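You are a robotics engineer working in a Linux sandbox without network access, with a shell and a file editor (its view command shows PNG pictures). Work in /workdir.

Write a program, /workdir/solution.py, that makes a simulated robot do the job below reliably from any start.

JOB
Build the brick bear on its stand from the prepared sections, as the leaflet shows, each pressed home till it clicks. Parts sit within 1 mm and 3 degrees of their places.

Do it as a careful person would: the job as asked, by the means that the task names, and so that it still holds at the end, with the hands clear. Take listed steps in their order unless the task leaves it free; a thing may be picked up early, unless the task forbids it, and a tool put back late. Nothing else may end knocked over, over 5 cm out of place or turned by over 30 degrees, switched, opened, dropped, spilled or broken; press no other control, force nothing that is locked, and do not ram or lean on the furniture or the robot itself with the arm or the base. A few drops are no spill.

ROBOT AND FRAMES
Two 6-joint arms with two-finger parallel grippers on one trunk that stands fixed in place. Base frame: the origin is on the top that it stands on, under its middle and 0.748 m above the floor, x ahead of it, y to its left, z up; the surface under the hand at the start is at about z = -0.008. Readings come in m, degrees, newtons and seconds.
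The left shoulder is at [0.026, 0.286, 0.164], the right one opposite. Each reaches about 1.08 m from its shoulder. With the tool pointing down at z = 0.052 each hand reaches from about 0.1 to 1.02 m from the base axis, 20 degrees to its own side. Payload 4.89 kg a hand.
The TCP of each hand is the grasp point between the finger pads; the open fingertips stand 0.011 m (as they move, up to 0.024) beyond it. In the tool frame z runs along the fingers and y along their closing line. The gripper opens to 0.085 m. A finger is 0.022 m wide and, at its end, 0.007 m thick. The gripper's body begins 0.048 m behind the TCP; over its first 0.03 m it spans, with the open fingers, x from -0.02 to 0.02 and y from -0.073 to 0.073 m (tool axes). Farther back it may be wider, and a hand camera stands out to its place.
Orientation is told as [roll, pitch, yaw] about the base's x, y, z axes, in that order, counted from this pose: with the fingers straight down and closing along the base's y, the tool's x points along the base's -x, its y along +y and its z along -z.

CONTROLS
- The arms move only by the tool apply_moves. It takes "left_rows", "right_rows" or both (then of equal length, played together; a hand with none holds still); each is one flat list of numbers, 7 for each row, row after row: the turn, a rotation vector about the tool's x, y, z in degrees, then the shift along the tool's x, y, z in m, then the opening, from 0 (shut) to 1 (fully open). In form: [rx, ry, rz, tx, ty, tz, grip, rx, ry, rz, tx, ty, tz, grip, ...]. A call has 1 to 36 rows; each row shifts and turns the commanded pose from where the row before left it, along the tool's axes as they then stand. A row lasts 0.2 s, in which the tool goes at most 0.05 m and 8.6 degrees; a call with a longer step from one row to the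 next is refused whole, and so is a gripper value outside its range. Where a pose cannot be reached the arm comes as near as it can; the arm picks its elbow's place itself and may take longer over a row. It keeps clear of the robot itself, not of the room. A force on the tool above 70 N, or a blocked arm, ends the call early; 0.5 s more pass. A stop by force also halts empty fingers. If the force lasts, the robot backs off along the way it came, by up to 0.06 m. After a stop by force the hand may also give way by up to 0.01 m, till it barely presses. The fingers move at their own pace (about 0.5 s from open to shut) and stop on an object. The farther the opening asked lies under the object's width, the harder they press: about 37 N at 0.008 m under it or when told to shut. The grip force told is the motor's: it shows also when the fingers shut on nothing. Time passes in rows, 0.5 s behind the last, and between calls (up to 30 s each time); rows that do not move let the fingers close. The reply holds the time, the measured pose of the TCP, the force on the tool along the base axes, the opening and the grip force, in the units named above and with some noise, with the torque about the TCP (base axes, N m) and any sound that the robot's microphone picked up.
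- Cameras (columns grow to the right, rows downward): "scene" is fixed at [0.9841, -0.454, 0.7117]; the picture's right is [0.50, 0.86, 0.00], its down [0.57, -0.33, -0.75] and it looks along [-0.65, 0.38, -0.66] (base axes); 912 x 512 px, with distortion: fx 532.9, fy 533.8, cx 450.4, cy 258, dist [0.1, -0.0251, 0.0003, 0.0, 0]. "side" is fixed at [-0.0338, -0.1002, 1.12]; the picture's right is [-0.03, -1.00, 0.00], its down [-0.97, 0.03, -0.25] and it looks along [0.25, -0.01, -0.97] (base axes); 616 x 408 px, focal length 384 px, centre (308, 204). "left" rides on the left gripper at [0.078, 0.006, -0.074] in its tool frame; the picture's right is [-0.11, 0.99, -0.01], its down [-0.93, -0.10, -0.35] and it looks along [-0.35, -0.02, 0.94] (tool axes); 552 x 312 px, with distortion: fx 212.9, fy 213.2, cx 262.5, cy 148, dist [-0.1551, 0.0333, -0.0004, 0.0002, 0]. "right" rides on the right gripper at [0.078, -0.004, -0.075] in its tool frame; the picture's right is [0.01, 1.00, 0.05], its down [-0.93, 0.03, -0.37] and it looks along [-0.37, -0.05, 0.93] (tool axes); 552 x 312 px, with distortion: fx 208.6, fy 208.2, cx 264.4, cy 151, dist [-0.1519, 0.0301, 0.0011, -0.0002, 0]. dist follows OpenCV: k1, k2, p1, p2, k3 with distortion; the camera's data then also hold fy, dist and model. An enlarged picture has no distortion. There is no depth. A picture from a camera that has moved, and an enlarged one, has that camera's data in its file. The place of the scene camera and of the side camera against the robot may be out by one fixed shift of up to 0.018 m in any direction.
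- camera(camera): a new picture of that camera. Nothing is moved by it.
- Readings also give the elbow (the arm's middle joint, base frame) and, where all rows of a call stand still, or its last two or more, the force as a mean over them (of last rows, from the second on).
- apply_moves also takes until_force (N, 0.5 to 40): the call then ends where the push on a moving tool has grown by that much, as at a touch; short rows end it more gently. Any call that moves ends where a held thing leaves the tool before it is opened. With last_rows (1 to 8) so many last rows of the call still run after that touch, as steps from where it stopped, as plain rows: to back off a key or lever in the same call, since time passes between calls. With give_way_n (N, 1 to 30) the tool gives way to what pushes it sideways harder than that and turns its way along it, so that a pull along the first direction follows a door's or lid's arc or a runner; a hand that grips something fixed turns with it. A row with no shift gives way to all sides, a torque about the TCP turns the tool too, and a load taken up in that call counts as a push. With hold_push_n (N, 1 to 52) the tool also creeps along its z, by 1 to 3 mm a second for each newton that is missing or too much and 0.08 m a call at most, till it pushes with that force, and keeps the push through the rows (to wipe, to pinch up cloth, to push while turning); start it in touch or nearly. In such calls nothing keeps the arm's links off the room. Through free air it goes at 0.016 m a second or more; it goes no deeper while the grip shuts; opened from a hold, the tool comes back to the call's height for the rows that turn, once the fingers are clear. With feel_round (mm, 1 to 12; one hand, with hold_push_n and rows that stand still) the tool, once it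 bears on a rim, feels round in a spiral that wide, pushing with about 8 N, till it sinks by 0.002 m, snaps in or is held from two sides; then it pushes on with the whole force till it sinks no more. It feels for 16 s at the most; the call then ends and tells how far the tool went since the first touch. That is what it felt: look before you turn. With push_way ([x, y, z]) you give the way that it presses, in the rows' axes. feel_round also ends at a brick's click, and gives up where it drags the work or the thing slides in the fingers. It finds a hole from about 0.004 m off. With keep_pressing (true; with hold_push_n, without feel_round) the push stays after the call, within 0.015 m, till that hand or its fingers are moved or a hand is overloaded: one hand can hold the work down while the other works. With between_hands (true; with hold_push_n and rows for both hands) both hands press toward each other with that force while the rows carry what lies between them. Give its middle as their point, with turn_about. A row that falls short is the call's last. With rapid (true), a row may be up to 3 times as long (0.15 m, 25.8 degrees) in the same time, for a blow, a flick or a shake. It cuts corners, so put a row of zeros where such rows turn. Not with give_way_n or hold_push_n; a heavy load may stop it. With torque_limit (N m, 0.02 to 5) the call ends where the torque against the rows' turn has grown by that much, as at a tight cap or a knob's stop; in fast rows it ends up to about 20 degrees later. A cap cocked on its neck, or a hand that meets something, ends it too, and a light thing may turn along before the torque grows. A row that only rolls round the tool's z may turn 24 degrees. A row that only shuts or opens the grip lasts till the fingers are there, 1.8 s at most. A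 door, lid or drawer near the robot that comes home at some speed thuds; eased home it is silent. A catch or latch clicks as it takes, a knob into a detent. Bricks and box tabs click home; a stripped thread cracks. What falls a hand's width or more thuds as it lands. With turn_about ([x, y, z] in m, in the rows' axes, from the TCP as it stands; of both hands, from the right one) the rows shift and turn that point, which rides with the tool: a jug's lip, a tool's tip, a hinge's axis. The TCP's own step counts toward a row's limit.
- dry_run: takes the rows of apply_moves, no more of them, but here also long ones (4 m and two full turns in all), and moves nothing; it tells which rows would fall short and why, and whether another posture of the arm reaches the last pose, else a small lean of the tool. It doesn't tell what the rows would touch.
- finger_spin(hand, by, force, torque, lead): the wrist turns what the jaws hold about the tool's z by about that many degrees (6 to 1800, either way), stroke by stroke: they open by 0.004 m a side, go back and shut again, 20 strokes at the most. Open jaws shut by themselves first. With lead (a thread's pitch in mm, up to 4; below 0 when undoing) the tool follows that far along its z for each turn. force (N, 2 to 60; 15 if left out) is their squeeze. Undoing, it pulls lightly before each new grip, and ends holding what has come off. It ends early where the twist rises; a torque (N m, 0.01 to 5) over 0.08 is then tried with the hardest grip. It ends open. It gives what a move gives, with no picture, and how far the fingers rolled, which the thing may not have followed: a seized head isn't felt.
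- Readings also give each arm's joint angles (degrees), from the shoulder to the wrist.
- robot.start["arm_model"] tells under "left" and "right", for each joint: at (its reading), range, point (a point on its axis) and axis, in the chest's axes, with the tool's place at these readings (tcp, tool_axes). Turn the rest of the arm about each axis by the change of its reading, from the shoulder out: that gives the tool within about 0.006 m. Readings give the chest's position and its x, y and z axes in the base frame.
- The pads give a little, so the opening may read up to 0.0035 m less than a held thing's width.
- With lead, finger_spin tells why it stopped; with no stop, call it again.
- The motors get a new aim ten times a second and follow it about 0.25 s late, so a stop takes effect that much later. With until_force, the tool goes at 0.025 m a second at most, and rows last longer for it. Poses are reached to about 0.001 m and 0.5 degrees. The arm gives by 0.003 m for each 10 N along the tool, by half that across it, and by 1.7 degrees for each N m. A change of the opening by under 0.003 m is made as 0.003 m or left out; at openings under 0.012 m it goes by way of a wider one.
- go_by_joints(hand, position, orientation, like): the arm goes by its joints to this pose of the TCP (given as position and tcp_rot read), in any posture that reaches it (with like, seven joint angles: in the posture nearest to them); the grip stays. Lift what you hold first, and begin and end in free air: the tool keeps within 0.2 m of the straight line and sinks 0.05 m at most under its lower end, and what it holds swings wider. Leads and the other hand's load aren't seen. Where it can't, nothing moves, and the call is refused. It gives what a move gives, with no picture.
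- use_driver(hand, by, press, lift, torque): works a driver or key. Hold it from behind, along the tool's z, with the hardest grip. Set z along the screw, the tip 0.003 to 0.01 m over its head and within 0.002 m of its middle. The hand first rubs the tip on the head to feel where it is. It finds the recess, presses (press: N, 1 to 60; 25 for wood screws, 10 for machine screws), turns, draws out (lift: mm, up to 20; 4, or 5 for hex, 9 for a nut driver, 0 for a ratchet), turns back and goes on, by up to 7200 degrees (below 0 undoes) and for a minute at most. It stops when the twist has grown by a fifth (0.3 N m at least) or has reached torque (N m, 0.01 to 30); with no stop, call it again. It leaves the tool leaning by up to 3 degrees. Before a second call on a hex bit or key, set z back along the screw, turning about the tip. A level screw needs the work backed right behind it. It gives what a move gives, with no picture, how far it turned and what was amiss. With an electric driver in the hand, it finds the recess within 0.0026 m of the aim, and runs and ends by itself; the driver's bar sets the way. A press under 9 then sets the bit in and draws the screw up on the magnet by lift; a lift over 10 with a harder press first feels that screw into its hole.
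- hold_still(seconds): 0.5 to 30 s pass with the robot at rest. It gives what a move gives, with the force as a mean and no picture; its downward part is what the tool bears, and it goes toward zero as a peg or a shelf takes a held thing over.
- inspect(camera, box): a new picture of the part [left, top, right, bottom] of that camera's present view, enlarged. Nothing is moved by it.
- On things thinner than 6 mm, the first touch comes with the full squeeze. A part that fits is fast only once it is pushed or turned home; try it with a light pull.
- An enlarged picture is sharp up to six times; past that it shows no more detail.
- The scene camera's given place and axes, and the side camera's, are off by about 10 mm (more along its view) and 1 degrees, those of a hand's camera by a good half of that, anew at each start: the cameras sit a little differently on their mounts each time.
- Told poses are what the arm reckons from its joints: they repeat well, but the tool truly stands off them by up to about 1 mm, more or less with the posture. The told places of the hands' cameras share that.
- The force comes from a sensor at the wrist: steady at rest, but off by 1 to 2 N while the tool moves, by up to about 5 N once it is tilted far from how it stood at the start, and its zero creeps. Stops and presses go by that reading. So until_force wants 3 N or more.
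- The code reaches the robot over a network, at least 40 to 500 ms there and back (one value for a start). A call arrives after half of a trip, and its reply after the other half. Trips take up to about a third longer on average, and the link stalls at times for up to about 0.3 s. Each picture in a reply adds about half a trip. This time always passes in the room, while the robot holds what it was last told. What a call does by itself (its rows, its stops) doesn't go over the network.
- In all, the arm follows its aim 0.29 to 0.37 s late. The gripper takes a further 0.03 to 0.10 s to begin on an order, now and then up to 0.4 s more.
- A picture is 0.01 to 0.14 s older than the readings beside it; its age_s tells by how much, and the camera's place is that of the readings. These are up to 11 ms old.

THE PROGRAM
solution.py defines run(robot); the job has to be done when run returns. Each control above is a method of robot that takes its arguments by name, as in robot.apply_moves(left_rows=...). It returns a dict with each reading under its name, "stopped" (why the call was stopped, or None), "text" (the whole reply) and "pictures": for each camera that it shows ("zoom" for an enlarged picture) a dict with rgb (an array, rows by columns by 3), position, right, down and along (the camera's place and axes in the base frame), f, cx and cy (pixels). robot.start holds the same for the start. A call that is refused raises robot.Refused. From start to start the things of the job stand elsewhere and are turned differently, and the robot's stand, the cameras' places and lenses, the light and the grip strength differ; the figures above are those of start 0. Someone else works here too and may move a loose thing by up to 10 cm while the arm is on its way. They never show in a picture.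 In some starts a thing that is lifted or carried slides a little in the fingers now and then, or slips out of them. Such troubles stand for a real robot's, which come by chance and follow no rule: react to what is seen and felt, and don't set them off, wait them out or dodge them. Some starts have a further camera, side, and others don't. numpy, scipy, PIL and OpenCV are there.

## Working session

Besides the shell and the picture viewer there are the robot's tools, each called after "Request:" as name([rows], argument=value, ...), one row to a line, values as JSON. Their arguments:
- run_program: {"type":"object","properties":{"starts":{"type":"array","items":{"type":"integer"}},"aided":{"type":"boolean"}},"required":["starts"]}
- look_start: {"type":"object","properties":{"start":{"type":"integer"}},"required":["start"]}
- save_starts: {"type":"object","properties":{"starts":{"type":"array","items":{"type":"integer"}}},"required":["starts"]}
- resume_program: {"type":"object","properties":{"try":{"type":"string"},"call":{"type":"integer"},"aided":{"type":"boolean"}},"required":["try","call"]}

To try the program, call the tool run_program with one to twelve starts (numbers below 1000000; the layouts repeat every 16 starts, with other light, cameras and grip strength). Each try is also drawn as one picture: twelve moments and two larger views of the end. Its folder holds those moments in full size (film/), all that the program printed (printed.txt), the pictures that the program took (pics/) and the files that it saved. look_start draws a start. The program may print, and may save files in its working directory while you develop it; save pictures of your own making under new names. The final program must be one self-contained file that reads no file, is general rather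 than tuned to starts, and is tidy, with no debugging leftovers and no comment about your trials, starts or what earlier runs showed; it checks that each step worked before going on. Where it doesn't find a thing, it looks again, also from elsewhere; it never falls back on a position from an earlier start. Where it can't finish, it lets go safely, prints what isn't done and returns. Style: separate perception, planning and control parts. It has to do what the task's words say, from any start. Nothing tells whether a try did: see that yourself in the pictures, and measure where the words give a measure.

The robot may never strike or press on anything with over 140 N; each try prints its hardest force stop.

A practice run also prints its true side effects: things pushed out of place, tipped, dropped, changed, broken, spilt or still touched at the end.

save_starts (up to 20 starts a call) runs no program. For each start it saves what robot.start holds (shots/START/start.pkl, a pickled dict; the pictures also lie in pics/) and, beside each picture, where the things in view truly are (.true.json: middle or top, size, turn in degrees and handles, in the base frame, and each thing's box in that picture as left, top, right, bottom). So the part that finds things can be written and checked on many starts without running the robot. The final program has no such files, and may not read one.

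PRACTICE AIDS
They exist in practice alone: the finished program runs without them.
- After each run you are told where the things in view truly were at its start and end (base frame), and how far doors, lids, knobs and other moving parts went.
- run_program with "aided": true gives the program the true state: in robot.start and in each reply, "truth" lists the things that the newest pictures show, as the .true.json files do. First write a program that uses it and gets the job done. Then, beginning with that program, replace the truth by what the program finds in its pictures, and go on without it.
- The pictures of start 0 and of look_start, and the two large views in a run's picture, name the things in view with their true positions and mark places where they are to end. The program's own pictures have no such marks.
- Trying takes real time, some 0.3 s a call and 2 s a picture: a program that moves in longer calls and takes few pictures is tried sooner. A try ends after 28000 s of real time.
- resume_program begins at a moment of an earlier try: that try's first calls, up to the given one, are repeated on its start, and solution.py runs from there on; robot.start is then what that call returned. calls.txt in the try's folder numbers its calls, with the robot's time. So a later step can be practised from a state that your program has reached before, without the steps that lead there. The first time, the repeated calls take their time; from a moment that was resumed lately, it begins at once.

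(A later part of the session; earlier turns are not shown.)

```bash
cd /workdir && cat src/c_fit.py src/e_arm.py src/g_hand.py
```

```text
# ======================================================================================
# Perception: pictures, and the fit of a shape's edges to them
# ======================================================================================

def told_pose(picture):
    axes = np.array([picture["right"], picture["down"], picture["along"]]).T
    return frame(picture["position"], Rotation.from_matrix(axes).as_matrix())


class Lens:
    """Maps points in a camera's axes to pixels and back."""

    def __init__(self, picture):
        self.focal = np.array([picture["f"], picture.get("fy", picture["f"])])
        self.centre = np.array([picture["cx"], picture["cy"]]) - 0.5
        self.k1, self.k2 = picture.get("dist", (0, 0))[:2]
        self.size = np.array(picture["rgb"].shape[1::-1])

    def project(self, points):
        flat = points[..., :2] / np.maximum(points[..., 2:], 1e-3)
        r2 = np.minimum((flat ** 2).sum(axis=-1, keepdims=True), 4.0)
        return self.centre + self.focal * flat * (1 + self.k1 * r2 + self.k2 * r2 ** 2)

    def rays(self, pixels):
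        flat = bent = (np.asarray(pixels, float) - self.centre) / self.focal
        for _ in range(12 if self.k1 else 0):
            r2 = np.minimum((flat ** 2).sum(axis=-1, keepdims=True), 4.0)
            flat = bent / (1 + self.k1 * r2 + self.k2 * r2 ** 2)
        return np.concatenate([flat, np.ones_like(flat[..., :1])], axis=-1)

    def shows(self, pixels, margin=0.0):
        return ((pixels > margin) & (pixels < self.size - 1 - margin)).all(axis=-1)


class Mount:
    """How a camera truly sits against the place that is told for it."""

    def __init__(self):
        self.error = np.eye(4)


class View:
    """A picture with its camera, and the solids (boxes, pose) that are known to stand in its way."""

    def __init__(self, picture, mount, screens=()):
        self.lens, self.told, self.mount = Lens(picture), told_pose(picture), mount
        self.screens = list(screens)
        self.rgb = np.asarray(picture["rgb"], np.float32) / 255
        red, green, blue = np.moveaxis(self.rgb ** 0.8, -1, 0)
        chroma = cv2.GaussianBlur(np.dstack([red - green, (red + green) / 2 - blue]), (0, 0), 0.8)
        self.contrast = np.dstack([cv2.GaussianBlur((red + green + blue) / 3, (0, 0), 0.7), 1.3 * chroma])

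    @property
    def pose(self):
        return self.told @ self.mount.error

    def project(self, points):
        return self.lens.project(transform(inverse(self.pose), points))

    def onto_level(self, pixels, height):
        rays = self.lens.rays(pixels) @ self.pose[:3, :3].T
        return self.pose[:3, 3] + rays * (height - self.pose[2, 3]) / np.minimum(rays[..., 2:], -1e-3)

    def hides(self, points, others=()):
        hidden = np.zeros(len(points), bool)
        for boxes, pose in [*self.screens, *others]:
            local = inverse(pose)
            hidden |= blocked(transform(local, points), transform(local, self.pose[:3, 3]), boxes)
        return hidden


def sample(image, pixels):
    grid = pixels.reshape(len(pixels), -1, 2).astype(np.float32)
    values = cv2.remap(image, grid, None, cv2.INTER_LINEAR, borderMode=cv2.BORDER_REPLICATE)
    return values.reshape(pixels.shape[:-1] + image.shape[2:])


class Body:
    """Shapes that move as one, with a guess of their pose and how far off that may be.

    The spread holds three lengths and three angles, along and about the given axes.
    """

    def __init__(self, members, pose, spread, views, axes=np.eye(3), pivot=None):
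        self.members = [(members, np.eye(4))] if isinstance(members, Shape) else members
        self.guess, self.pose, self.views, self.axes = pose, pose, views, axes
        self.spread = np.concatenate([spread[:3], np.radians(spread[3:])])
        self.pivot = np.zeros(3) if pivot is None else pivot
        self.support, self.count = 0.0, 0

    def visible_edges(self, view):
        """Points on the edges that the view shows, with their directions, in the body's axes."""
        solids = [(shape.boxes, self.pose @ place) for shape, place in self.members]
        points, tangents = [], []
        for shape, place in self.members:
            sight = unit(transform(inverse(self.pose @ place), view.pose[:3, 3]) - shape.points)
            facing = np.einsum("nsk,nk->ns", shape.sides, sight)
            nearer, farther = facing.max(axis=1), facing.min(axis=1)
            outline = shape.convex & (nearer > 0.04) & (farther < 0)
            keep = outline | ((farther > 0.08) & (shape.sharp | ~shape.convex))
            keep[keep] = ~view.hides(transform(self.pose @ place, shape.probes[keep]), solids)
            points.append(transform(place, shape.points[keep]))
            tangents.append(shape.tangents[keep] @ place[:3, :3].T)
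        return np.vstack(points), np.vstack(tangents)

    def drift(self):
        shift = transform(self.pose, self.pivot) - transform(self.guess, self.pivot)
        spin = np.radians(to_rotvec(self.pose[:3, :3] @ self.guess[:3, :3].T))
        return np.concatenate([shift @ self.axes, spin @ self.axes])

    def nudge(self, change):
        pivot = transform(self.pose, self.pivot)
        spin = from_rotvec(np.degrees(self.axes @ change[3:]))
        self.pose = frame(pivot + self.axes @ change[:3], spin) @ frame(-pivot) @ self.pose


class EdgeMatches:
    """Where a picture has its strongest step within reach of each of a body's edge points."""

    def __init__(self, body, view, edges, reach):
        self.body, self.view = body, view
        points, tangents = edges
        to_camera = inverse(view.pose) @ body.pose
        pixels = view.lens.project(transform(to_camera, points))
        along = view.lens.project(transform(to_camera, points + MM * tangents)) - pixels
        self.scale = view.lens.focal[0] / max(transform(to_camera, body.pivot)[2], 0.05)
        self.reach = max(reach * self.scale, 2.0)
        keep = view.lens.shows(pixels, 3.0) & (np.linalg.norm(along, axis=1) > 0.25 * MM * self.scale)
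        self.points, pixels, along = points[keep], pixels[keep], along[keep]
        self.normals = unit(along) @ np.array([[0, 1], [-1, 0]])
        self.found, self.weights = pixels, np.zeros(len(pixels))
        if len(pixels):
            self._search(pixels, along)

    def _search(self, pixels, along):
        pace = max(self.reach / 16, 0.5)
        count, half = int(self.reach / pace) + 1, 2
        offsets = pace * np.arange(-count - half, count + half + 1)
        spots = (pixels[:, None, None] + offsets[:, None, None] * self.normals[:, None, None]
                 + np.linspace(-1, 1, 7)[:, None] * along[:, None, None])
        profile = sample(self.view.contrast, spots).mean(axis=2)
        rise = profile[:, 4:] + profile[:, 3:-1] - profile[:, 1:-3] - profile[:, :-4]
        strength, offsets = np.linalg.norm(rise, axis=2) / 2, offsets[half + 1:-half - 1]
        before, middle, after = strength[:, :-2], strength[:, 1:-1], strength[:, 2:]
        peaks = middle * ((middle >= before) & (middle > after))
        best = np.arange(len(pixels)), np.argmax(peaks * np.exp(-0.8 * (offsets / self.reach) ** 2), axis=1)
        bend = np.minimum(before[best] + after[best] - 2 * middle[best], -1e-6)
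        between = np.clip((before[best] - after[best]) / (2 * bend), -0.5, 0.5)
        self.found = pixels + (offsets[best[1]] + pace * between)[:, None] * self.normals
        self.weights = peaks[best] ** 2 / (peaks[best] ** 2 + 0.025 ** 2)

    def misses(self):
        pixels = self.view.project(transform(self.body.pose, self.points))
        return ((self.found - pixels) * self.normals).sum(axis=1)

    def equations(self, tightness):
        """Weighted rows that tie the misses to a change of the body's pose and of the camera's mount."""
        body, camera = self.body, self.view.pose
        world = transform(body.pose, self.points)
        seen = transform(inverse(camera), world)
        pull = self.normals * self.view.lens.focal / seen[:, 2:]
        pull = np.column_stack([pull, -(pull * seen[:, :2]).sum(axis=1) / seen[:, 2]])
        push = pull @ camera[:3, :3].T
        lever = np.cross(world - transform(body.pose, body.pivot), push)
        misses = self.misses()
        limit = max(tightness * self.reach, 0.6)
        weights = np.sqrt(self.weights) / (1 + (misses / limit) ** 2) / max(0.5 * MM * self.scale, 1.0)
        return (np.hstack([push @ body.axes, lever @ body.axes]) * weights[:, None],
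                -np.hstack([pull, np.cross(seen, pull)]) * weights[:, None], misses * weights)

    def agreement(self):
        return self.weights * np.exp(-(self.misses() / max(0.35 * MM * self.scale, 0.9)) ** 2)


def solve_step(bodies, matches, mount, tightness):
    size = 6 * len(bodies) + 6
    spread = np.concatenate([body.spread for body in bodies] + [[8 * MM] * 3, np.radians([1.0] * 3)])
    error = mount.error if mount else np.eye(4)
    drift = np.concatenate([body.drift() for body in bodies] + [error[:3, 3], np.radians(to_rotvec(error[:3, :3]))])
    normal, right = np.diag(spread ** -2), -drift / spread ** 2
    for match in matches:
        of_body, of_mount, misses = match.equations(tightness)
        rows, at = np.zeros((len(misses), size)), 6 * bodies.index(match.body)
        rows[:, at:at + 6] = of_body
        rows[:, -6:] = of_mount * (match.view.mount is mount)
        normal += rows.T @ rows
        right += rows.T @ misses
    change = np.linalg.solve(normal, right).reshape(-1, 6)
    for body, own in zip(bodies, change):
        body.nudge(own)
    if mount:
        mount.error = error @ frame(change[-1, :3], from_rotvec(np.degrees(change[-1, 3:])))


def fit_edges(bodies, reach, mount=None):
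    """Moves the bodies, and the mount if one is given, until their edges lie on those of their views."""
    reaches = [reach, reach]
    while reaches[-1] > 0.5 * MM:
        reaches.append(max(0.6 * reaches[-1], 0.5 * MM))
    pairs = [(body, view) for body in bodies for view in body.views]
    for stage, reach in enumerate(reaches + reaches[-1:]):
        if stage in (0, 2):
            edges = [body.visible_edges(view) for body, view in pairs]
        matches = [EdgeMatches(body, view, seen, reach) for (body, view), seen in zip(pairs, edges)]
        for tightness in (1.0, 0.6, 0.4):
            solve_step(bodies, matches, mount, tightness)
    for body in bodies:
        agreement = np.concatenate([match.agreement() for match in matches if match.body is body])
        body.count, body.support = len(agreement), agreement.sum() / max(len(agreement), 20)
    return bodies[0]


# ======================================================================================
# Planning: the arm's build and its ways
# ======================================================================================

FULL_OPENING = 85 * MM
FINGER_WIDTH = 22 * MM
ROLL_LIMIT = 168.0


def tool_down(position, facing):
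    """The tool pointing down, with its camera on the side that faces the given way."""
    return frame(position, turn("z", facing) @ np.diag([1.0, -1.0, -1.0]))


def tip_reach(opening):
    """How far the fingertips stand beyond the TCP: they swing forward as they close."""
    link = 59 * MM
    return 24 * MM - link + np.sqrt(link ** 2 - (opening / 2 - 5.5 * MM) ** 2)


def finger_boxes(opening, margin=0.0):
    tip, half, x = tip_reach(opening), opening / 2, FINGER_WIDTH / 2
    one = np.array([[(-x, half, tip - 38 * MM), (x, half + 7.5 * MM, tip)],
                    [(-x, half, tip - 38 * MM), (x, half + 14 * MM, tip - 14 * MM)],
                    [(-x - 3 * MM, half + 3 * MM, -60 * MM), (x + 3 * MM, half + 30 * MM, tip - 34 * MM)]])
    return np.vstack([one, np.sort(one * (1, -1, 1), axis=1)]) + [[-margin], [margin]]


class Linkage:
    """The kinematics of one arm in its elbow-up posture, from the arm model."""

    def __init__(self, start, side):
        model, chest = start["arm_model"][side], np.array(start["chest position"])
        points, across = np.array(model["point"]) + chest, np.array(model["axis"][1])
        self.base = points[0]
        self.offsets = (points - self.base) @ across
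        flat = points - np.outer(self.offsets, across)
        self.upper, self.fore = np.linalg.norm(flat[3] - flat[1]), np.linalg.norm(flat[4] - flat[3])
        self.knuckle = abs((points[6] - points[5]) @ model["axis"][5])
        self.tool = abs((np.array(model["tcp"]) + chest - points[5]) @ model["axis"][6])
        self.outward = np.sign(self.base[1])

    def _wrist(self, position, pointing):
        """The wrist's centre, the level axis across the arm and the axis of the last but one joint."""
        centre = position - self.tool * pointing
        x, y = (centre - self.base)[:2]
        heading = np.arctan2(y, x) - np.arcsin(np.clip(self.offsets[6] / np.hypot(x, y), -1, 1))
        across = np.array([-np.sin(heading), np.cos(heading), 0])
        return centre, across, unit(np.cross(pointing, across))

    def roll(self, pose):
        axis = self._wrist(pose[:3, 3], pose[:3, 2])[2]
        return np.degrees(np.arctan2(-axis @ pose[:3, 1], -axis @ pose[:3, 0]))

    def pose(self, position, roll, pointing=np.array([0, 0, -1.0])):
        x = from_rotvec(-roll * pointing) @ -self._wrist(np.asarray(position), pointing)[2]
        return frame(position, np.column_stack([x, np.cross(pointing, x), pointing]))

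    def polar(self, position):
        x, y = (position - self.base)[:2]
        return np.array([np.hypot(x, y), np.degrees(np.arctan2(y, x)), position[2]])

    def around_base(self, radius, bearing, height):
        return np.append(self.base[:2] + radius * turn("z", bearing)[:2, 0], height)

    def between(self, a, b, share, swing=False):
        """A pose on the way from a to b, straight or swung round the base, that keeps the wrist in range."""
        def mix(first, second):
            return first + share * (second - first)

        position = (self.around_base(*mix(self.polar(a[:3, 3]), self.polar(b[:3, 3]))) if swing
                    else mix(a[:3, 3], b[:3, 3]))
        return self.pose(position, mix(self.roll(a), self.roll(b)), unit(mix(a[:3, 2], b[:3, 2])))

    def way(self, a, b, pace=0.04, angle=7.5, swing=False):
        """Poses from a to b that lie no more than a pace and an angle apart."""
        coarse = [self.between(a, b, share, swing) for share in np.linspace(0, 1, 7)]
        length, turned = 6 * np.max([gap(p, q) for p, q in zip(coarse, coarse[1:])], axis=0)
        count = int(max(length / pace, turned / angle)) + 1
        return [self.between(a, b, k / count, swing) for k in range(1, count + 1)]


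# ======================================================================================
# Control: one hand
# ======================================================================================

MAX_ROWS = 36


class Setback(Exception):
    """A step did not go as planned; it may be tried again."""


class Hand:
    def __init__(self, robot, side):
        self.robot, self.side = robot, side
        self.linkage, self.mount = Linkage(robot.start, side), Mount()
        self.reading = robot.start
        self.aim, self.opening = self.pose, FULL_OPENING
        picture = robot.start["pictures"][side]
        self.lens = Lens(picture)
        self.bracket = inverse(self.pose) @ told_pose(picture)

    @property
    def pose(self):
        rotation = turn("xyz", self.reading[self.side + "_tcp_rot"]) @ np.diag([-1.0, 1.0, -1.0])
        return frame(self.reading[self.side + "_position"], rotation)

    @property
    def width(self):
        return self.reading[self.side + "_gripper_width"]

    @property
    def force(self):
        return np.array(self.reading[self.side + "_ft_force"])

    def rows(self, poses):
        rows = []
        for before, after in zip([self.aim] + poses, poses):
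            change = inverse(before) @ after
            rows += [*to_rotvec(change[:3, :3]), *change[:3, 3], np.clip(self.opening / FULL_OPENING, 0, 1)]
        return {self.side + "_rows": [float(value) for value in rows]}

    def send(self, poses, **options):
        self.reading = self.robot.apply_moves(**self.rows(poses), **options)
        self.aim = self.pose if self.reading["stopped"] or "hold_push_n" in options else poses[-1]
        return self.reading

    def follow(self, poses, rest=0):
        poses = poses + poses[-1:] * rest
        for first in range(0, len(poses), MAX_ROWS):
            if self.send(poses[first:first + MAX_ROWS])["stopped"]:
                raise Setback(f"the {self.side} arm was stopped: {self.reading['stopped']}")
        distance, angle = gap(self.aim, self.pose)
        if distance > 5 * MM or angle > 3:
            self.aim = self.pose
            raise Setback(f"the {self.side} arm fell short")

    def move(self, pose, pace=0.04, rest=0):
        self.follow(self.linkage.way(self.aim, pose, pace), rest)

    def settle(self, pose):
        """Goes to a pose in free air and takes out what the arm lags or sags."""
        self.move(pose, 0.02, rest=3)
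        self.aim = self.pose
        self.move(pose, rest=1)

    def set_opening(self, opening):
        self.opening = min(opening, FULL_OPENING)
        self.send([self.aim] * 3)

    def look(self, points, margin=8 * MM):
        """An enlarged picture that holds the points, and the tool's pose as it was taken."""
        camera = inverse(self.pose @ self.bracket @ self.mount.error)
        seen = transform(camera, points)
        pixels, border = self.lens.project(seen), margin * self.lens.focal[0] / seen[:, 2].mean()
        low, high = pixels.min(axis=0) - border, pixels.max(axis=0) + border
        half = self.lens.size / 2 * np.clip(((high - low) / self.lens.size).max(), 1 / 6, 0.98)
        middle = np.clip((low + high) / 2, half + 0.01, self.lens.size - half - 0.01)
        box = [float(value) for value in (*(middle - half), *(middle + half))]
        picture = self.robot.inspect(camera=self.side, box=box)["pictures"]["zoom"]
        tool = told_pose(picture) @ inverse(self.bracket)
        view = View(picture, self.mount, [(finger_boxes(self.width, 0.5 * MM), tool)])
        view.tool = tool
        return view
```

```bash
cd /workdir && cat dev/x_common.py dev/x_seat.py dev/x11.py dev/x_resume.py dev/sum.sh
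```

```text
# ---- experiment helpers
import pickle,time
np.set_printoptions(precision=2,suppress=True,linewidth=200)
BY={s.name:s for s in SHAPES}
def tshape(t):
    n=t['name'].replace('brick bear ','').replace('weighted ',''); return BY.get(n)
def tpose(t,flip=0):
    s=tshape(t); R=turn('z',t['yaw']+flip); p=np.array(t['centre'])-R@s.middle; p[2]=t['foot_top_z'][0]
    return frame(p,R)
def pv(T): return np.concatenate([T[:3,3]*1000,to_rotvec(T[:3,:3])])
def brief(r,h):
    return {k.replace(h+'_',''):v for k,v in r.items() if k not in('text','pictures','truth') and not k.startswith(('chest','left_' if h=='right' else 'right_')) and 'joint' not in k and 'elbow' not in k}
GR={'boot':(0,0,-8,3,48),'leg':(0,0,0,3.5,32),'hip piece':(0,0,0,3,48),'chest piece':(0,0,0,3,48),'scarf':(90,0,0,3.2,48),'arm':(0,-3,0,3.2,16),'head':(0,0,0,28.8,48),'ear':(0,-3,0,3.5,16),'hat':(0,0,0,3,32)}
def grasp_of(h,s,T,goal):
    a,x,y,z,w=GR[s.name]; best=None
    for k in range(s.symmetry):
      for f in (0,180):
        G=tool_down(np.array([x,y,z])*MM+[0,0,tip_reach(w*MM)],a+f); T2=T@frame(rotation=turn('z',360*k/s.symmetry))
        c=max(abs(h.linkage.roll(T2@G)),abs(h.linkage.roll(goal@G)))
        if best is None or c<best[0]: best=(c,G,T2)
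    return best[1],best[2],w*MM
def at(T,z): T=T.copy();T[2,3]=z;return T
def calib(h,S):
    vs=[]
    for roll,z in ((0,0.25),(-120,0.1),(0,0.07),(120,0.1)):
        h.move(h.linkage.pose(S[:3,3]+[0,0,z],roll),rest=3)
        vs.append(h.look(transform(S,STAND.corners),15*MM))
    b=Body(STAND,S,[2*MM,2*MM,.3*MM,.1,.1,2],vs)
    fit_edges([b],12*MM,h.mount);fit_edges([b],4*MM,h.mount)
    print('mount',pv(h.mount.error),b.support)
    return b.pose
def fetch(h,s,T,goal,top):
    G,T,w=grasp_of(h,s,T,goal)
    h.move(at(h.aim,top)); h.opening=FULL_OPENING; h.move(at(T@G,top)); h.move(at(T@G,0.09),rest=3)
    v=h.look(transform(T,s.corners))
    b=fit_edges([Body(s,T,[2*MM,2*MM,.5*MM,.1,.1,2],[v])],3*MM)
    if s is ARM:
        b2=fit_edges([Body(s,T@frame(rotation=turn('z',180)),[2*MM,2*MM,.5*MM,.1,.1,2],[v])],3*MM)
        if b2.support>b.support: return fetch(h,s,b2.pose,goal,0.09)
    print(s.name,'seen',pv(inverse(T)@b.pose),round(b.support,2)); T=b.pose
    h.aim=v.tool; h.opening=w+14*MM
    h.settle(T@G); h.set_opening(0); print(' width',h.width,w)
    h.move(raised(h.aim,0.07),0.02,rest=2)
    return inverse(G)
def inhand(h,s,held):
    v=h.look(transform(h.pose@held,s.corners),4*MM)
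    b=fit_edges([Body(s,v.tool@held,[1*MM,1*MM,1*MM,1,2,1],[v],axes=v.tool[:3,:3])],2*MM)
    new=inverse(v.tool)@b.pose
    print(' in hand',pv(inverse(held)@new),round(b.support,2),b.count)
    return new
STIFFNESS = 2.8 / MM

class Touch:
    def __init__(self, hand, target):
        self.hand, self.target, self.zero, self.clicks = hand, target, np.zeros(3), 0

    @property
    def offset(self):
        return self.hand.pose[:3, 3] - self.target[:3, 3]

    @property
    def load(self):
        return np.array(self.hand.reading[self.hand.side + "_mean force"]) - self.zero

    def go(self, aim, tag=''):
        heard = self.hand.send([aim] * 4).get("heard") or ""
        self.clicks += heard.count("click") - heard.count("pop")
        R=turn('z',-103)
        log('   ', tag, self.offset@R*1000, to_rotvec(self.hand.pose[:3,:3]@self.target[:3,:3].T)@R, self.load @ R, heard)

    def hover(self, tool):
        hand = self.hand
        hand.move(tool, 0.01, rest=2)
        self.go(frame(2 * tool[:3, 3] - hand.pose[:3, 3], from_rotvec(0.5 * to_rotvec(tool[:3, :3] @ hand.pose[:3, :3].T)) @ tool[:3, :3]), 'hover')
        self.zero = self.zero + self.load

    def push(self, depth):
        self.go(shifted(self.hand.aim, np.append(0.7 * self.load[:2] / STIFFNESS, -depth)), 'push')

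    def bear(self, force=2.0):
        for _ in range(40):
            if self.load[2] > force:
                return
            self.push(MM)

    def press(self, enough):
        start, top = self.hand.aim, self.offset[2]
        for _ in range(30):
            if self.load[2] > enough(top - self.offset[2]):
                break
            self.push(2 * MM)
        self.go(raised(start, self.offset[2] - top), 'ease')
        return top - self.offset[2]

    def catch(self, limit):
        self.bear()
        level, held, lags = self.offset[2], 0, []
        enough = lambda sunk: 7.5 if self.clicks > 0 or sunk < 0.4 * MM else limit
        if self.press(enough) > 0.5 * MM and self.offset[2] < 2 * MM:
            return True
        heading = np.degrees(np.arctan2(-self.offset[1], -self.offset[0]))
        for k in range(20):
            lags.append(self.hand.aim[:3, 3] - self.offset - self.load / -STIFFNESS)
            spot = np.mean(lags, axis=0) + (1.2 + 0.03 * k) * MM * turn("z", heading + 137 * k)[:, 0]
            self.go(frame((*spot[:2], self.hand.aim[2, 3]), self.hand.aim[:3, :3]), 'slide')
            held = held + 1 if np.linalg.norm(self.load[:2]) > 0.6 * self.load[2] + 0.5 else 0
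            self.bear()
            if self.offset[2] < level - 3 * MM:
                level, held = self.offset[2], 1
            if self.offset[2] < level - 0.25 * MM or held:
                self.push(0)
                self.press(enough)
                if (level - self.offset[2] > 0.5 * MM or held > 1) and self.offset[2] < 2 * MM:
                    return True
        return False
def log(*a): builtins.print(*a,file=open('log.txt','a'))
import builtins
print=log
def err(h,held,goal): return pv(inverse(goal)@h.pose@held)
def hover(h,held,goal,z,n=6):
    Q=raised(goal,z); A=Q.copy(); best=9
    h.move(A@inverse(held),0.01,rest=1)
    for k in range(n):
        now=h.pose@held
        e=Q[:3,3]-now[:3,3]; e[2]=0; w=to_rotvec(Q[:3,:3]@now[:3,:3].T); d=np.linalg.norm(e)*1000
        log('   hover',err(h,held,goal))
        if (d<0.35 or (k>=2 and d<best+0.1)) and np.abs(w).max()<0.45: return
        best=min(best,d)
        A=frame(A[:3,3]+e,from_rotvec(np.where(np.abs(w)>0.3,w,0))@A[:3,:3])
        h.send([A@inverse(held)]*2)
def state(h,held,goal,f0,t0):
    r=h.reading
    return err(h,held,goal),(np.array(r.get(h.side+'_mean force',h.force))-f0)@goal[:3,:3],(np.array(r[h.side+'_ft_torque'])-t0)@goal[:3,:3],r.get('heard','')
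def run(robot):
    L,Rr=Hand(robot,'left'),Hand(robot,'right')
    TT=[(tshape(t),tpose(t)) for t in TRUTH if tshape(t) and t['centre'][1]<0.4]
    zt=[t for t in robot.start['truth'] if tshape(t)][0]['foot_top_z'][0]
    TT=[(s,at(T,zt)) for s,T in TT]
    for h,y in ((L,.75),(Rr,-.3)):
        h.move(at(h.aim,.35)); h.move(h.linkage.pose([.4,y,.35],0))
    L.move(L.linkage.pose([-.1,.85,.35],0))
    h=Rr
    S=calib(h,TT[0][1])
    members=[(STAND,np.eye(4))]
    for st in STEPS[:8]+STEPS[9:]:
        i=[k for k,(s,T) in enumerate(TT) if s is st.shape][0]; s,T=TT.pop(i)
        top=S[2,3]+max(p[2,3]+m.high[2] for m,p in members)
        held=fetch(h,s,T,S@st.place,max(top+0.06,0.1))
        P=S@st.place@inverse(held)
        up=top-(S@st.place)[2,3]
        h.move(at(h.aim,max(P[2,3]+up+0.03,0.12)))
        V=raised(P,up+0.02)@frame([-0.05,0,0])
        h.move(at(V,h.aim[2,3]));h.move(V,rest=3)
        held=inhand2(h,s,held)
        mem=[(m,p) for m,p in members if p[2,3]+m.high[2]>st.place[2,3]-0.015]
        v=h.look(np.vstack([transform(S@p,m.corners) for m,p in mem])); v.screens.append((s.boxes+[[-MM],[2*MM]],v.tool@held))
        b=fit_edges([Body(mem,S,[2*MM,2*MM,.5*MM,.1,.1,2],[v],pivot=st.place[:3,3])],2*MM); print(' bear',pv(inverse(S@st.place)@b.pose@st.place),round(b.support,2),b.count,h.reading['time'])
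        goal=b.pose@st.place
        pickle.dump(dict(S=S,goal=goal,held=held,mount=h.mount.error,aim=h.aim,t=h.reading['time']),open(st.name.replace(' ','_')+'.pkl','wb'))
        h.move(raised(goal,up+0.02)@inverse(held),0.02)
        seat=Touch(h,goal@inverse(held))
        if s is ARM:
            h.move(goal@frame([2*MM,0,up+0.01])@inverse(held),0.02); h.move(goal@frame([2*MM,0,5*MM])@inverse(held),0.01)
        seat.hover(goal@frame([1*MM*(s is ARM),0,(23 if s is HAT else 3.5)*MM])@inverse(held))
        if not seat.catch(16 if s in(ARM,EAR) else 9): print('FAILED'); return
        h.set_opening(h.width+8*MM); print('   open',h.reading.get('heard'))
        spot=np.array({'arm':(-12.5,0,12.8),'ear':(-8,0,19.2)}.get(s.name,(0,0,s.high[2]*1000)))*MM
        Q=frame(transform(goal,spot+[0,0,tip_reach(0)]),(goal@inverse(inverse(grasp_of(h,s,T,goal)[0])))[:3,:3])
        Q=tool_down(Q[:3,3],yaw_of(h.aim))
        h.move(at(h.aim,Q[2,3]+6*MM),0.015); h.set_opening(0)
        t=Touch(h,Q); t.clicks=seat.clicks; t.hover(raised(Q,4.5*MM)); t.bear(); t.press(lambda sunk: 24 if t.clicks>0 else 42); print(' TAMPED',t.clicks,h.reading['time'])
        h.move(raised(h.aim,0.01)); h.opening=FULL_OPENING if s is not ARM else 0
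        h.move(raised(h.aim,0.06),0.02,rest=3); print('   lift',h.reading.get('heard'))
        v=h.look(transform(S@st.place,s.corners),15*MM)
        v.screens+=[(m.boxes,b.pose@p) for m,p in members]
        c=fit_edges([Body(s,b.pose@st.place,[2*MM,2*MM,2*MM,2,2,2],[v])],2*MM); print('  placed',pv(inverse(b.pose@st.place)@c.pose),round(c.support,2))
        members.append((s,st.place))

def inhand2(h,s,held):
    v=h.look(transform(h.pose@held,s.corners),6*MM); R=v.tool[:3,:3]
    bs=[fit_edges([Body(s,v.tool@frame(np.array(d)*MM)@held,[2*MM,.5*MM,2*MM,.3,4,.3],[v],axes=R)],2*MM) for d in((0,0,0),(0,0,3),(3,0,0),(-3,0,0),(3,0,4),(-3,0,4),(0,0,6))]
    b=max(bs,key=lambda b:b.support); new=inverse(v.tool)@b.pose
    print(' in hand',pv(inverse(held)@new),round(b.support,2),b.count)
    return new
import builtins
def log(*a): builtins.print(*a,file=open('log.txt','a'))
print=log
class Proxy:
    def __init__(s,r):
        s.r=r; s.start=dict(r.hold_still(seconds=0.5)); s.start['arm_model']=ARMM
        s.start['pictures']={h:r.camera(camera=h)['pictures'][h] for h in('right',)}
    def __getattr__(s,k): return getattr(s.r,k)
def state(h,held,goal,f0=0,t0=0):
    r=h.reading
    return pv(inverse(goal)@h.pose@held),(np.array(r.get(h.side+'_mean force',h.force))-f0)@goal[:3,:3],(np.array(r[h.side+'_ft_torque'])-t0)@goal[:3,:3],r.get('heard','')
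for d in "$@"; do echo; echo == $d; sed 's/  */ /g' $d/log.txt | awk '/seen/{printf "\n%s",$1} /^ slide/{printf " s"} /^ push/{printf "."} /^ ease/{printf "e"} /^ open/{printf " | "} /click|pop/{n=split($0,a,/[][]/); m=split(a[6],f," "); split(a[2],p," "); printf "<%s z%s %sN>",a[7],p[3],f[m]} /FAILED|TAMPED/{printf " %s",$0} /placed/{printf " P%s",$NF}' | cut -c1-330; done
```

```bash
cd /workdir && grep -n "seen" runs/019_start7/log.txt && awk '/^arm seen/{f=1} /^ear seen/{f=0} f' runs/019_start7/log.txt | sed 's/  */ /g'
```

```text
2:boot seen [-1.33  0.04 -0.11  0.   -0.    0.29] 0.82
28:boot seen [-0.66 -0.1   0.08 -0.   -0.   -0.21] 0.84
62:leg seen [ 0.73  0.27  0.02 -0.    0.   -0.28] 0.86
91:leg seen [ 1.15  0.23  0.05  0.    0.01 -0.02] 0.92
129:hip piece seen [-0.55  0.16 -0.5   0.   -0.01 -0.29] 0.76
163:chest piece seen [ 0.92 -0.84 -0.34 -0.    0.02 -0.27] 0.94
193:scarf seen [-0.61 -0.09 -0.35  0.01 -0.    0.5 ] 0.87
231:arm seen [-0.79  0.81  0.03  0.   -0.01  0.11] 0.84
259:head seen [ 0.75  0.85  0.02  0.02  0.04 -0.05] 0.8
295:ear seen [-1.38 -0.37 -0.   -0.    0.    0.06] 0.85
328:ear seen [ 1.16 -0.7  -0.12  0.   -0.    0.27] 0.79
413:hat seen [1.57 0.33 0.01 0.   0.   0.43] 0.78
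arm seen [-0.79 0.81 0.03 0. -0.01 0.11] 0.84
 width 0.0156 0.016
 in hand [ 0.54 0.04 0.04 -0. 1.12 -0. ] 0.75 54
 bear [ 0.25 0.04 -0.37 0. 0.01 -0.02] 0.88 106 526.7
 hover [-0.86 0.82 3.64] [-0.11 -0.13 -0.14] [-0.05 -0. 0.15] 
 push [-0.76 0.84 2.24] [-0.11 -0.03 -0.14] [ 0.1 0.2 -0.29] 
 push [-0.76 0.84 1.84] [-0.11 -0.13 -0.14] [-0.31 -0.31 1.2 ] 
 push [-0.76 0.84 1.84] [-0.11 -0.13 -0.14] [-0.22 -0.46 2.52] 
 push [-0.86 0.82 1.84] [-0.11 -0.23 -0.14] [ 0.73 -1.12 7.36] 
 push [-0.94 0.7 1.74] [ 0.09 -0.33 -0.14] [ 2.51 0.69 12.08] 
 ease [-0.86 0.82 1.84] [-0.11 -0.13 -0.14] [ 0.53 -0.53 5.29] 
 slide [ 0.09 -0.19 1.44] [ 0.09 0.07 -0.05] [-3.14 3.07 3.2 ] 
 push [ 0.07 -0.09 1.44] [-0.11 -0.13 -0.14] [-0.13 0.79 2.97] 
 push [-0.05 -0.02 1.34] [-0.11 -0.13 -0.14] [ 1.46 -0.38 7.78] 
 ease [ 0.07 -0.09 1.34] [-0.11 0.07 -0.14] [-2.92 0.99 2.71] 
 open None
 hover [-0.06 0.49 4.73] [-0.1 0.4 -0.41] [-8.43 0.11 6.79] 
 push [-0.16 0.47 4.43] [-0.1 0.3 -0.41] [0.89 0.66 2.22] click
 push [-0.16 0.47 4.43] [-0.1 0.3 -0.31] [1.75 0.33 5.66] 
 push [-0.06 0.49 4.43] [-0.1 0.4 -0.31] [-0.48 0.48 9.89] 
 push [-0.08 0.59 4.33] [-0.1 0.4 -0.31] [ 0.86 -0.07 14.67] 
 push [-0.42 0.71 4.43] [ 0. 0.6 -0.31] [ 2.23 -1.44 18.48] 
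 push [-0.32 0.74 4.33] [ 0.1 0.8 -0.32] [ 1.92 -1.65 23.26] 
 push [-0.2 0.66 4.23] [ 0.11 1. -0.32] [ 2.81 -2.18 27.97] 
 ease [-0.11 0.68 4.33] [ 0.1 0.7 -0.32] [-0.8 0.47 0.49] 
 TAMPED 1 567.5
 lift None
 placed [ 1.16 -0.91 1.33 0.38 0.07 -0.73] 0.35
head seen [ 0.75 0.85 0.02 0.02 0.04 -0.05] 0.8
 width 0.0476 0.048
 in hand [ 0.16 0.02 -0.34 0.1 -0.38 0.02] 0.77 191
 bear [-2.28 -0.18 -0.19 -0. -0. 0.06] 0.47 141 591.4
 hover [0.29 0.55 3.53] [-0.11 0.11 0.01] [-0.08 0.06 -0.03] 
 push [0.38 0.57 2.13] [-0.11 0.11 0.01] [ 0.14 -0.58 0.11] 
 push [-0.17 -0.58 2.43] [-0.11 0.11 0.01] [-0.03 -0.14 -0.18] 
 push [-0.05 -0.66 2.33] [-0.11 -0.09 0.01] [ 0.47 -0.29 3.08] 
 push [-0.15 -0.68 2.23] [-0.21 -0.19 0.01] [ 0.66 -0.64 8.47] 
 ease [-0.03 -0.76 2.23] [-0.11 -0.09 0.01] [ 0.58 -0.37 4.22] 
 slide [0.52 1.32 2.03] [-0.21 0.01 -0.09] [ 0.12 -1.19 3.59] 
 push [0.69 1.46 2.03] [-0.21 -0.09 0.01] [ 0.69 -0.53 3.69] 
 push [0.59 1.44 2.03] [-0.21 -0.19 0.01] [ 0.83 -0.61 8.41] 
 ease [0.71 1.36 2.03] [-0.21 -0.09 0.01] [ 0.62 -0.36 3.97] 
 slide [-0.26 -0.2 1.83] [-0.01 -0.19 0. ] [0.31 0.56 3.01] 
 push [-0.36 -0.22 1.83] [-0.01 -0.19 0. ] [0.25 0.57 3.07] 
 push [-0.36 -0.22 1.83] [-0.11 -0.19 0.01] [-0.24 -0.17 7.93] 
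 ease [-0.26 -0.2 1.83] [-0.11 -0.09 0.01] [-0.45 0.03 3.33] 
 open None
 hover [-0.16 -0.21 4.76] [ 0.2 -0.1 0.21] [ 0.06 0.29 -0.75] 
 push [-0.12 -0.4 4.16] [ 0.2 -0.1 0.21] [-0.41 -0. 0.04] 
 push [ 0.13 -0.14 3.16] [ 0.2 -0.1 0.21] [ 0.07 -0.8 1.6 ] 
 push [ 0.13 -0.14 3.06] [ 0.2 -0.1 0.21] [ 0.39 -0.98 3.68] 
 push [ 0.01 -0.07 2.96] [ 0.2 -0. 0.21] [ 1.23 -1.5 8.6 ] 
 push [ 0.11 -0.04 2.86] [0.3 0.1 0.21] [ 0.21 -0.91 12.72] 
 push [ 0.06 -0.26 2.76] [0.4 0.1 0.21] [ 1.22 0.47 17.56] 
 push [0.16 0.17 2.66] [0.4 0.2 0.21] [ 1.61 -1.26 22.28] 
 push [0.06 0.15 2.66] [0.5 0.2 0.21] [ 3.22 -0.11 27.14] 
 push [-0.11 0.01 2.56] [0.4 0.5 0.21] [ 1.17 0.51 31.28] 
 push [0.04 0.25 2.46] [0.2 0.5 0.21] [ 1.63 -2.41 36.22] 
 push [0.09 0.05 2.46] [0.5 0.7 0.2] [ 0.55 -0.68 39.67] 
 push [0.09 0.05 2.46] [0.5 0.8 0.2] [ 1.46 -1.05 44.2 ] 
 ease [-0.15 0.2 2.96] [0. 0. 0.21] [-0.18 0.14 5.62] 
 TAMPED 0 643.4
 lift None
 placed [ 0.3 -0.07 1.73 -0.59 -0.34 -0.07] 0.83
```

```bash
cd /workdir && awk '/^arm seen/{f=1} /^ear seen/{f=0} f' runs/019_start23/log.txt | sed 's/  */ /g'; ls runs/019_start23 runs/019_start23/pics | head -80
```

```text
arm seen [-1.03 -1.01 -0.11 0.01 -0.01 0.07] 0.84
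 width 0.016 0.016
 in hand [-0.3 -0.53 -0.73 0.05 1.23 0.02] 0.69 56
 bear [ 0.4 0.01 -0.41 0. -0. 0.26] 0.84 79 541.5
 hover [-1.69 0.45 3.1 ] [ 0.11 -0. -0.07] [-0.14 -0.29 0.14] 
 push [-1.84 0.21 2.1 ] [ 0.11 -0.1 -0.07] [ 0.09 -0.06 0.33] 
 push [-1.84 0.21 2.1 ] [ 0.11 -0.1 -0.07] [ 0.37 -0.28 2.58] 
 push [-1.89 -0.01 2.1 ] [ 0.21 -0.1 -0.07] [0.1 0.83 7. ] 
 push [-1.79 0.43 2. ] [ 0.01 -0.1 -0.17] [-0.26 -1.87 11.92] 
 ease [-1.55 -0.14 2. ] [ 0.11 -0. -0.07] [-0.44 0.87 2.88] 
 slide [0.23 0.58 2.1 ] [ 0.11 0.1 -0.07] [-4.06 0.17 1.99] 
 push [0.11 0.66 2.1 ] [ 0.01 -0.1 -0.07] [ 0.28 -0.64 5.31] 
 push [0.11 0.66 2.1 ] [ 0.01 -0.1 -0.07] [ 0.34 -0.55 5.31] 
 push [0.09 0.76 2. ] [ 0.01 -0.2 -0.07] [ 1.5 -1.16 10.11] 
 ease [0.09 0.76 2.1 ] [ 0.01 -0.1 -0.07] [ 0.65 -0.72 5.54] 
 slide [-0.3 0.67 2. ] [ 0.11 -0.3 -0.07] [2.31 0.77 5.89] 
 slide [ 0.27 -0.02 1.4 ] [ 0.31 -0. -0.07] [-1.72 2.76 3.7 ] 
 push [0.24 0.07 1.4 ] [ 0.11 -0.1 -0.07] [0.1 0.35 3.1 ] 
 push [0.22 0.17 1.3 ] [ 0.11 -0.1 -0.07] [ 1.27 -0.51 7.81] 
 ease [0.22 0.17 1.3 ] [ 0.11 -0.1 -0.07] [ 0.31 -0. 3.41] 
 open None
 hover [-0.36 -0.33 5.06] [ 0. 0.4 -0.2] [-8.41 -1.38 6.91] click
 push [-0.27 -0.31 5.06] [ 0.1 0.4 -0.2] [-0.95 -0.3 3.33] 
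 push [-0.27 -0.31 5.06] [ 0.1 0.4 -0.1] [ 0.17 -0.79 8.19] 
 push [-0.29 -0.21 4.96] [ 0.1 0.4 -0.1] [ 0.99 -1.45 13.11] 
 push [-0.63 -0.09 4.76] [ 0.1 0.4 -0.1] [ 1.24 -1.71 17.38] 
 push [-0.58 -0.28 4.66] [ 0.2 0.6 -0.1] [ 1.89 -0.45 19.9 ] 
 push [-0.58 -0.28 4.66] [ 0.2 0.6 -0.1] [ 3.27 -1.08 24.76] 
 ease [-0.51 -0.16 4.66] [ 0.1 0.7 -0.1] [ 0.07 -0.28 3.51] 
 TAMPED 1 592.9
 lift None
 placed [ 0.82 0.25 0.52 -0.04 0.32 0.03] 0.19
head seen [-0.01 -0.51 -0.18 -0. 0.06 -0.13] 0.81
 width 0.0476 0.048
 in hand [ 0.1 0.42 -0.56 -0.27 0.03 -0.37] 0.74 189
 bear [-0.18 -0.16 -0.04 -0.01 -0. -0.09] 0.42 148 619.2
 hover [ 0.4 -0.27 3.43] [ 0.39 -0.14 -0. ] [-0.27 -0.48 0.03] 
 push [ 0.5 -0.25 2.23] [ 0.39 -0.14 -0. ] [ 0.17 0.03 -0.04] 
 push [ 0.64 -0.42 1.53] [ 0.39 -0.04 -0. ] [ 0.27 -0.25 1.63] 
 push [ 0.64 -0.42 1.53] [ 0.39 -0.04 -0. ] [ 0.57 -0.28 3.48] 
 push [ 0.62 -0.32 1.53] [ 0.29 -0.04 -0. ] [ 1.89 -0.85 8.39] 
 ease [ 0.64 -0.42 1.53] [ 0.29 -0.04 -0. ] [ 0.59 -0.42 3.58] 
 slide [-0.84 0.67 1.53] [ 0.19 -0.24 -0. ] [ 1.62 -1.03 3.74] 
 slide [-0.41 -0.77 1.43] [ 0.39 -0.04 -0.1 ] [-0.86 2.08 2.81] 
 push [-0.48 -0.47 1.43] [ 0.19 -0.14 -0.1 ] [-0.18 1.27 3.34] 
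 push [-0.38 -0.45 1.43] [ 0.09 -0.14 -0.1 ] [1.23 0.19 8.31] 
 ease [-0.48 -0.47 1.43] [ 0.09 -0.14 -0.1 ] [-0. 0.77 3.75] 
 slide [0.76 0.84 1.33] [-0.11 -0.04 -0. ] [-0.94 -1.18 3.67] 
 slide [-0.66 -0.11 1.43] [ 0.09 -0.34 -0.1 ] [1.64 0.85 4.11] 
 slide [ 0.45 -0.47 1.33] [ 0.19 -0.04 -0.1 ] [-1.03 0.84 2.93] 
 slide [-0.45 0.76 1.63] [-0.11 -0.24 -0. ] [ 1.39 -1.43 4.22] 
 slide [-0.26 -0.53 1.43] [ 0.19 -0.24 -0.1 ] [0.69 1.42 3.34] 
 slide [0.9 0.25 1.53] [-0.01 -0.04 -0. ] [-0.8 -0.62 3.54] 
 slide [-0.73 0.19 1.33] [-0.01 -0.34 -0. ] [ 1.73 -0.21 4.39] 
 slide [ 0.81 -0.69 1.53] [ 0.19 0.06 -0.1 ] [-0.89 1.73 3.3 ] 
 slide [0.84 0.96 1.43] [-0.21 -0.14 -0. ] [ 0.57 -1.66 4.16] 
 slide [-0.67 -0.52 1.53] [ 0.09 -0.34 -0.1 ] [2.09 1.17 4.2 ] 
 slide [ 1.28 -0.07 1.43] [ 0.09 -0.04 -0.1 ] [-0.69 0.3 3.48] 
 slide [-0.01 1.07 1.43] [-0.11 -0.24 -0. ] [ 1.5 -0.64 4.33] 
 slide [-0.02 -0.68 1.43] [ 0.29 -0.14 -0.1 ] [0.43 2.57 3.32] 
 push [-0.09 -0.8 1.43] [ 0.29 -0.14 -0.1 ] [0.41 2.59 3.28] 
 push [-0.04 -0.58 1.43] [ 0.19 -0.14 -0.1 ] [1.74 0.41 8.55] 
 ease [-0.06 -0.48 1.43] [ 0.09 -0.14 -0.1 ] [0.34 0.8 3.74] 
 slide [1.07 0.81 1.43] [-0.11 -0.04 -0. ] [-0.39 -0.87 3.88] 
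 slide [-1. 0.02 1.43] [ 0.09 -0.24 -0.1 ] [1.44 0.83 3.96] 
 slide [ 1.05 -0.43 1.23] [ 0.19 0.06 -0.1 ] [-1.05 1.66 3.31] 
 push [ 1.05 -0.43 1.23] [ 0.19 0.06 -0.1 ] [-0.95 1.44 3.4 ] 
 push [ 0.93 -0.35 1.23] [ 0.09 -0.04 -0. ] [1.5 0.03 8.78] 
 ease [ 0.91 -0.26 1.23] [ 0.09 -0.14 -0.1 ] [0.34 0.55 4.06] 
 slide [0.25 0.82 1.23] [-0.11 -0.24 -0. ] [ 1.52 -0.77 4.63] 
 push [0.25 0.82 1.23] [-0.11 -0.24 -0. ] [ 1.52 -0.79 4.66] 
 push [0.42 0.96 1.23] [-0.11 -0.04 -0.1 ] [-0.76 -0.9 8.56] 
 ease [0.28 1.14 1.23] [-0.21 -0.24 -0.01] [ 1.17 -1.24 4.85] 
 slide [-0.04 -0.58 1.33] [ 0.19 -0.34 -0.1 ] [1.81 1.76 4.25] 
FAILED
runs/019_start23:
calls.txt
chest_piece.pkl
film
film.png
first_arm.pkl
first_boot.pkl
first_leg.pkl
head.pkl
hip_piece.pkl
log.txt
pics
printed.txt
scarf.pkl
second_boot.pkl
second_leg.pkl
solution.py

runs/019_start23/pics:
000_left.json
000_left.png
000_right.json
000_right.png
000_scene.json
000_scene.png
000_side.json
000_side.png
009_zoom.json
009_zoom.png
012_zoom.json
012_zoom.png
015_zoom.json
015_zoom.png
018_zoom.json
018_zoom.png
023_zoom.json
023_zoom.png
033_zoom.json
033_zoom.png
034_zoom.json
034_zoom.png
069_zoom.json
069_zoom.png
075_zoom.json
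075_zoom.png
085_zoom.json
085_zoom.png
086_zoom.json
086_zoom.png
119_zoom.json
119_zoom.png
124_zoom.json
124_zoom.png
133_zoom.json
133_zoom.png
134_zoom.json
134_zoom.png
165_zoom.json
165_zoom.png
169_zoom.json
169_zoom.png
178_zoom.json
178_zoom.png
179_zoom.json
179_zoom.png
213_zoom.json
213_zoom.png
218_zoom.json
218_zoom.png
227_zoom.json
227_zoom.png
228_zoom.json
228_zoom.png
262_zoom.json
262_zoom.png
267_zoom.json
267_zoom.png
275_zoom.json
275_zoom.png
276_zoom.json
```

```bash
cd /workdir && ls runs/019_start7/pics/*.png | tr '\n' ' '; echo; ls runs/019_start23/pics/*.png | tail -9 | tr '\n' ' '; cat dev/m.py; python3 dev/m.py /tmp/a.png 3 $(ls runs/019_start23/pics/*.png | tail -9)
```

```text
runs/019_start7/pics/000_left.png runs/019_start7/pics/000_right.png runs/019_start7/pics/000_scene.png runs/019_start7/pics/000_side.png runs/019_start7/pics/009_zoom.png runs/019_start7/pics/012_zoom.png runs/019_start7/pics/014_zoom.png runs/019_start7/pics/017_zoom.png runs/019_start7/pics/022_zoom.png runs/019_start7/pics/032_zoom.png runs/019_start7/pics/033_zoom.png runs/019_start7/pics/066_zoom.png runs/019_start7/pics/073_zoom.png runs/019_start7/pics/083_zoom.png runs/019_start7/pics/084_zoom.png runs/019_start7/pics/125_zoom.png runs/019_start7/pics/130_zoom.png runs/019_start7/pics/139_zoom.png runs/019_start7/pics/140_zoom.png runs/019_start7/pics/174_zoom.png runs/019_start7/pics/178_zoom.png runs/019_start7/pics/187_zoom.png runs/019_start7/pics/188_zoom.png runs/019_start7/pics/231_zoom.png runs/019_start7/pics/235_zoom.png runs/019_start7/pics/244_zoom.png runs/019_start7/pics/245_zoom.png runs/019_start7/pics/283_zoom.png runs/019_start7/pics/287_zoom.png runs/019_start7/pics/296_zoom.png runs/019_start7/pics/297_zoom.png runs/019_start7/pics/330_zoom.png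 runs/019_start7/pics/334_zoom.png runs/019_start7/pics/343_zoom.png runs/019_start7/pics/344_zoom.png runs/019_start7/pics/385_zoom.png runs/019_start7/pics/389_zoom.png runs/019_start7/pics/398_zoom.png runs/019_start7/pics/399_zoom.png runs/019_start7/pics/431_zoom.png runs/019_start7/pics/435_zoom.png runs/019_start7/pics/444_zoom.png runs/019_start7/pics/445_zoom.png runs/019_start7/pics/483_zoom.png runs/019_start7/pics/488_zoom.png runs/019_start7/pics/496_zoom.png runs/019_start7/pics/497_zoom.png runs/019_start7/pics/532_zoom.png runs/019_start7/pics/536_zoom.png runs/019_start7/pics/545_zoom.png runs/019_start7/pics/546_zoom.png runs/019_start7/pics/635_zoom.png runs/019_start7/pics/639_zoom.png runs/019_start7/pics/647_zoom.png runs/019_start7/pics/648_zoom.png 
runs/019_start23/pics/329_zoom.png runs/019_start23/pics/362_zoom.png runs/019_start23/pics/366_zoom.png runs/019_start23/pics/375_zoom.png runs/019_start23/pics/376_zoom.png runs/019_start23/pics/412_zoom.png runs/019_start23/pics/417_zoom.png runs/019_start23/pics/425_zoom.png runs/019_start23/pics/426_zoom.png import sys,glob
from PIL import Image, ImageDraw
def montage(files,cols,out,rot=0,size=None,crop=None):
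    ims=[Image.open(f).convert('RGB') for f in files]
    if crop: ims=[i.crop(crop) for i in ims]
    w,h=size or ims[0].size
    M=Image.new('RGB',(w*cols,h*((len(ims)+cols-1)//cols)))
    for i,(im,f) in enumerate(zip(ims,files)):
        im=im.rotate(rot).resize((w,h),Image.LANCZOS); ImageDraw.Draw(im).text((3,3),f.split('/')[-1][:-4],fill=(0,255,255))
        M.paste(im,((i%cols)*w,(i//cols)*h))
    M.save(out)
if __name__=='__main__':
    montage(sys.argv[3:],int(sys.argv[2]),sys.argv[1])
```

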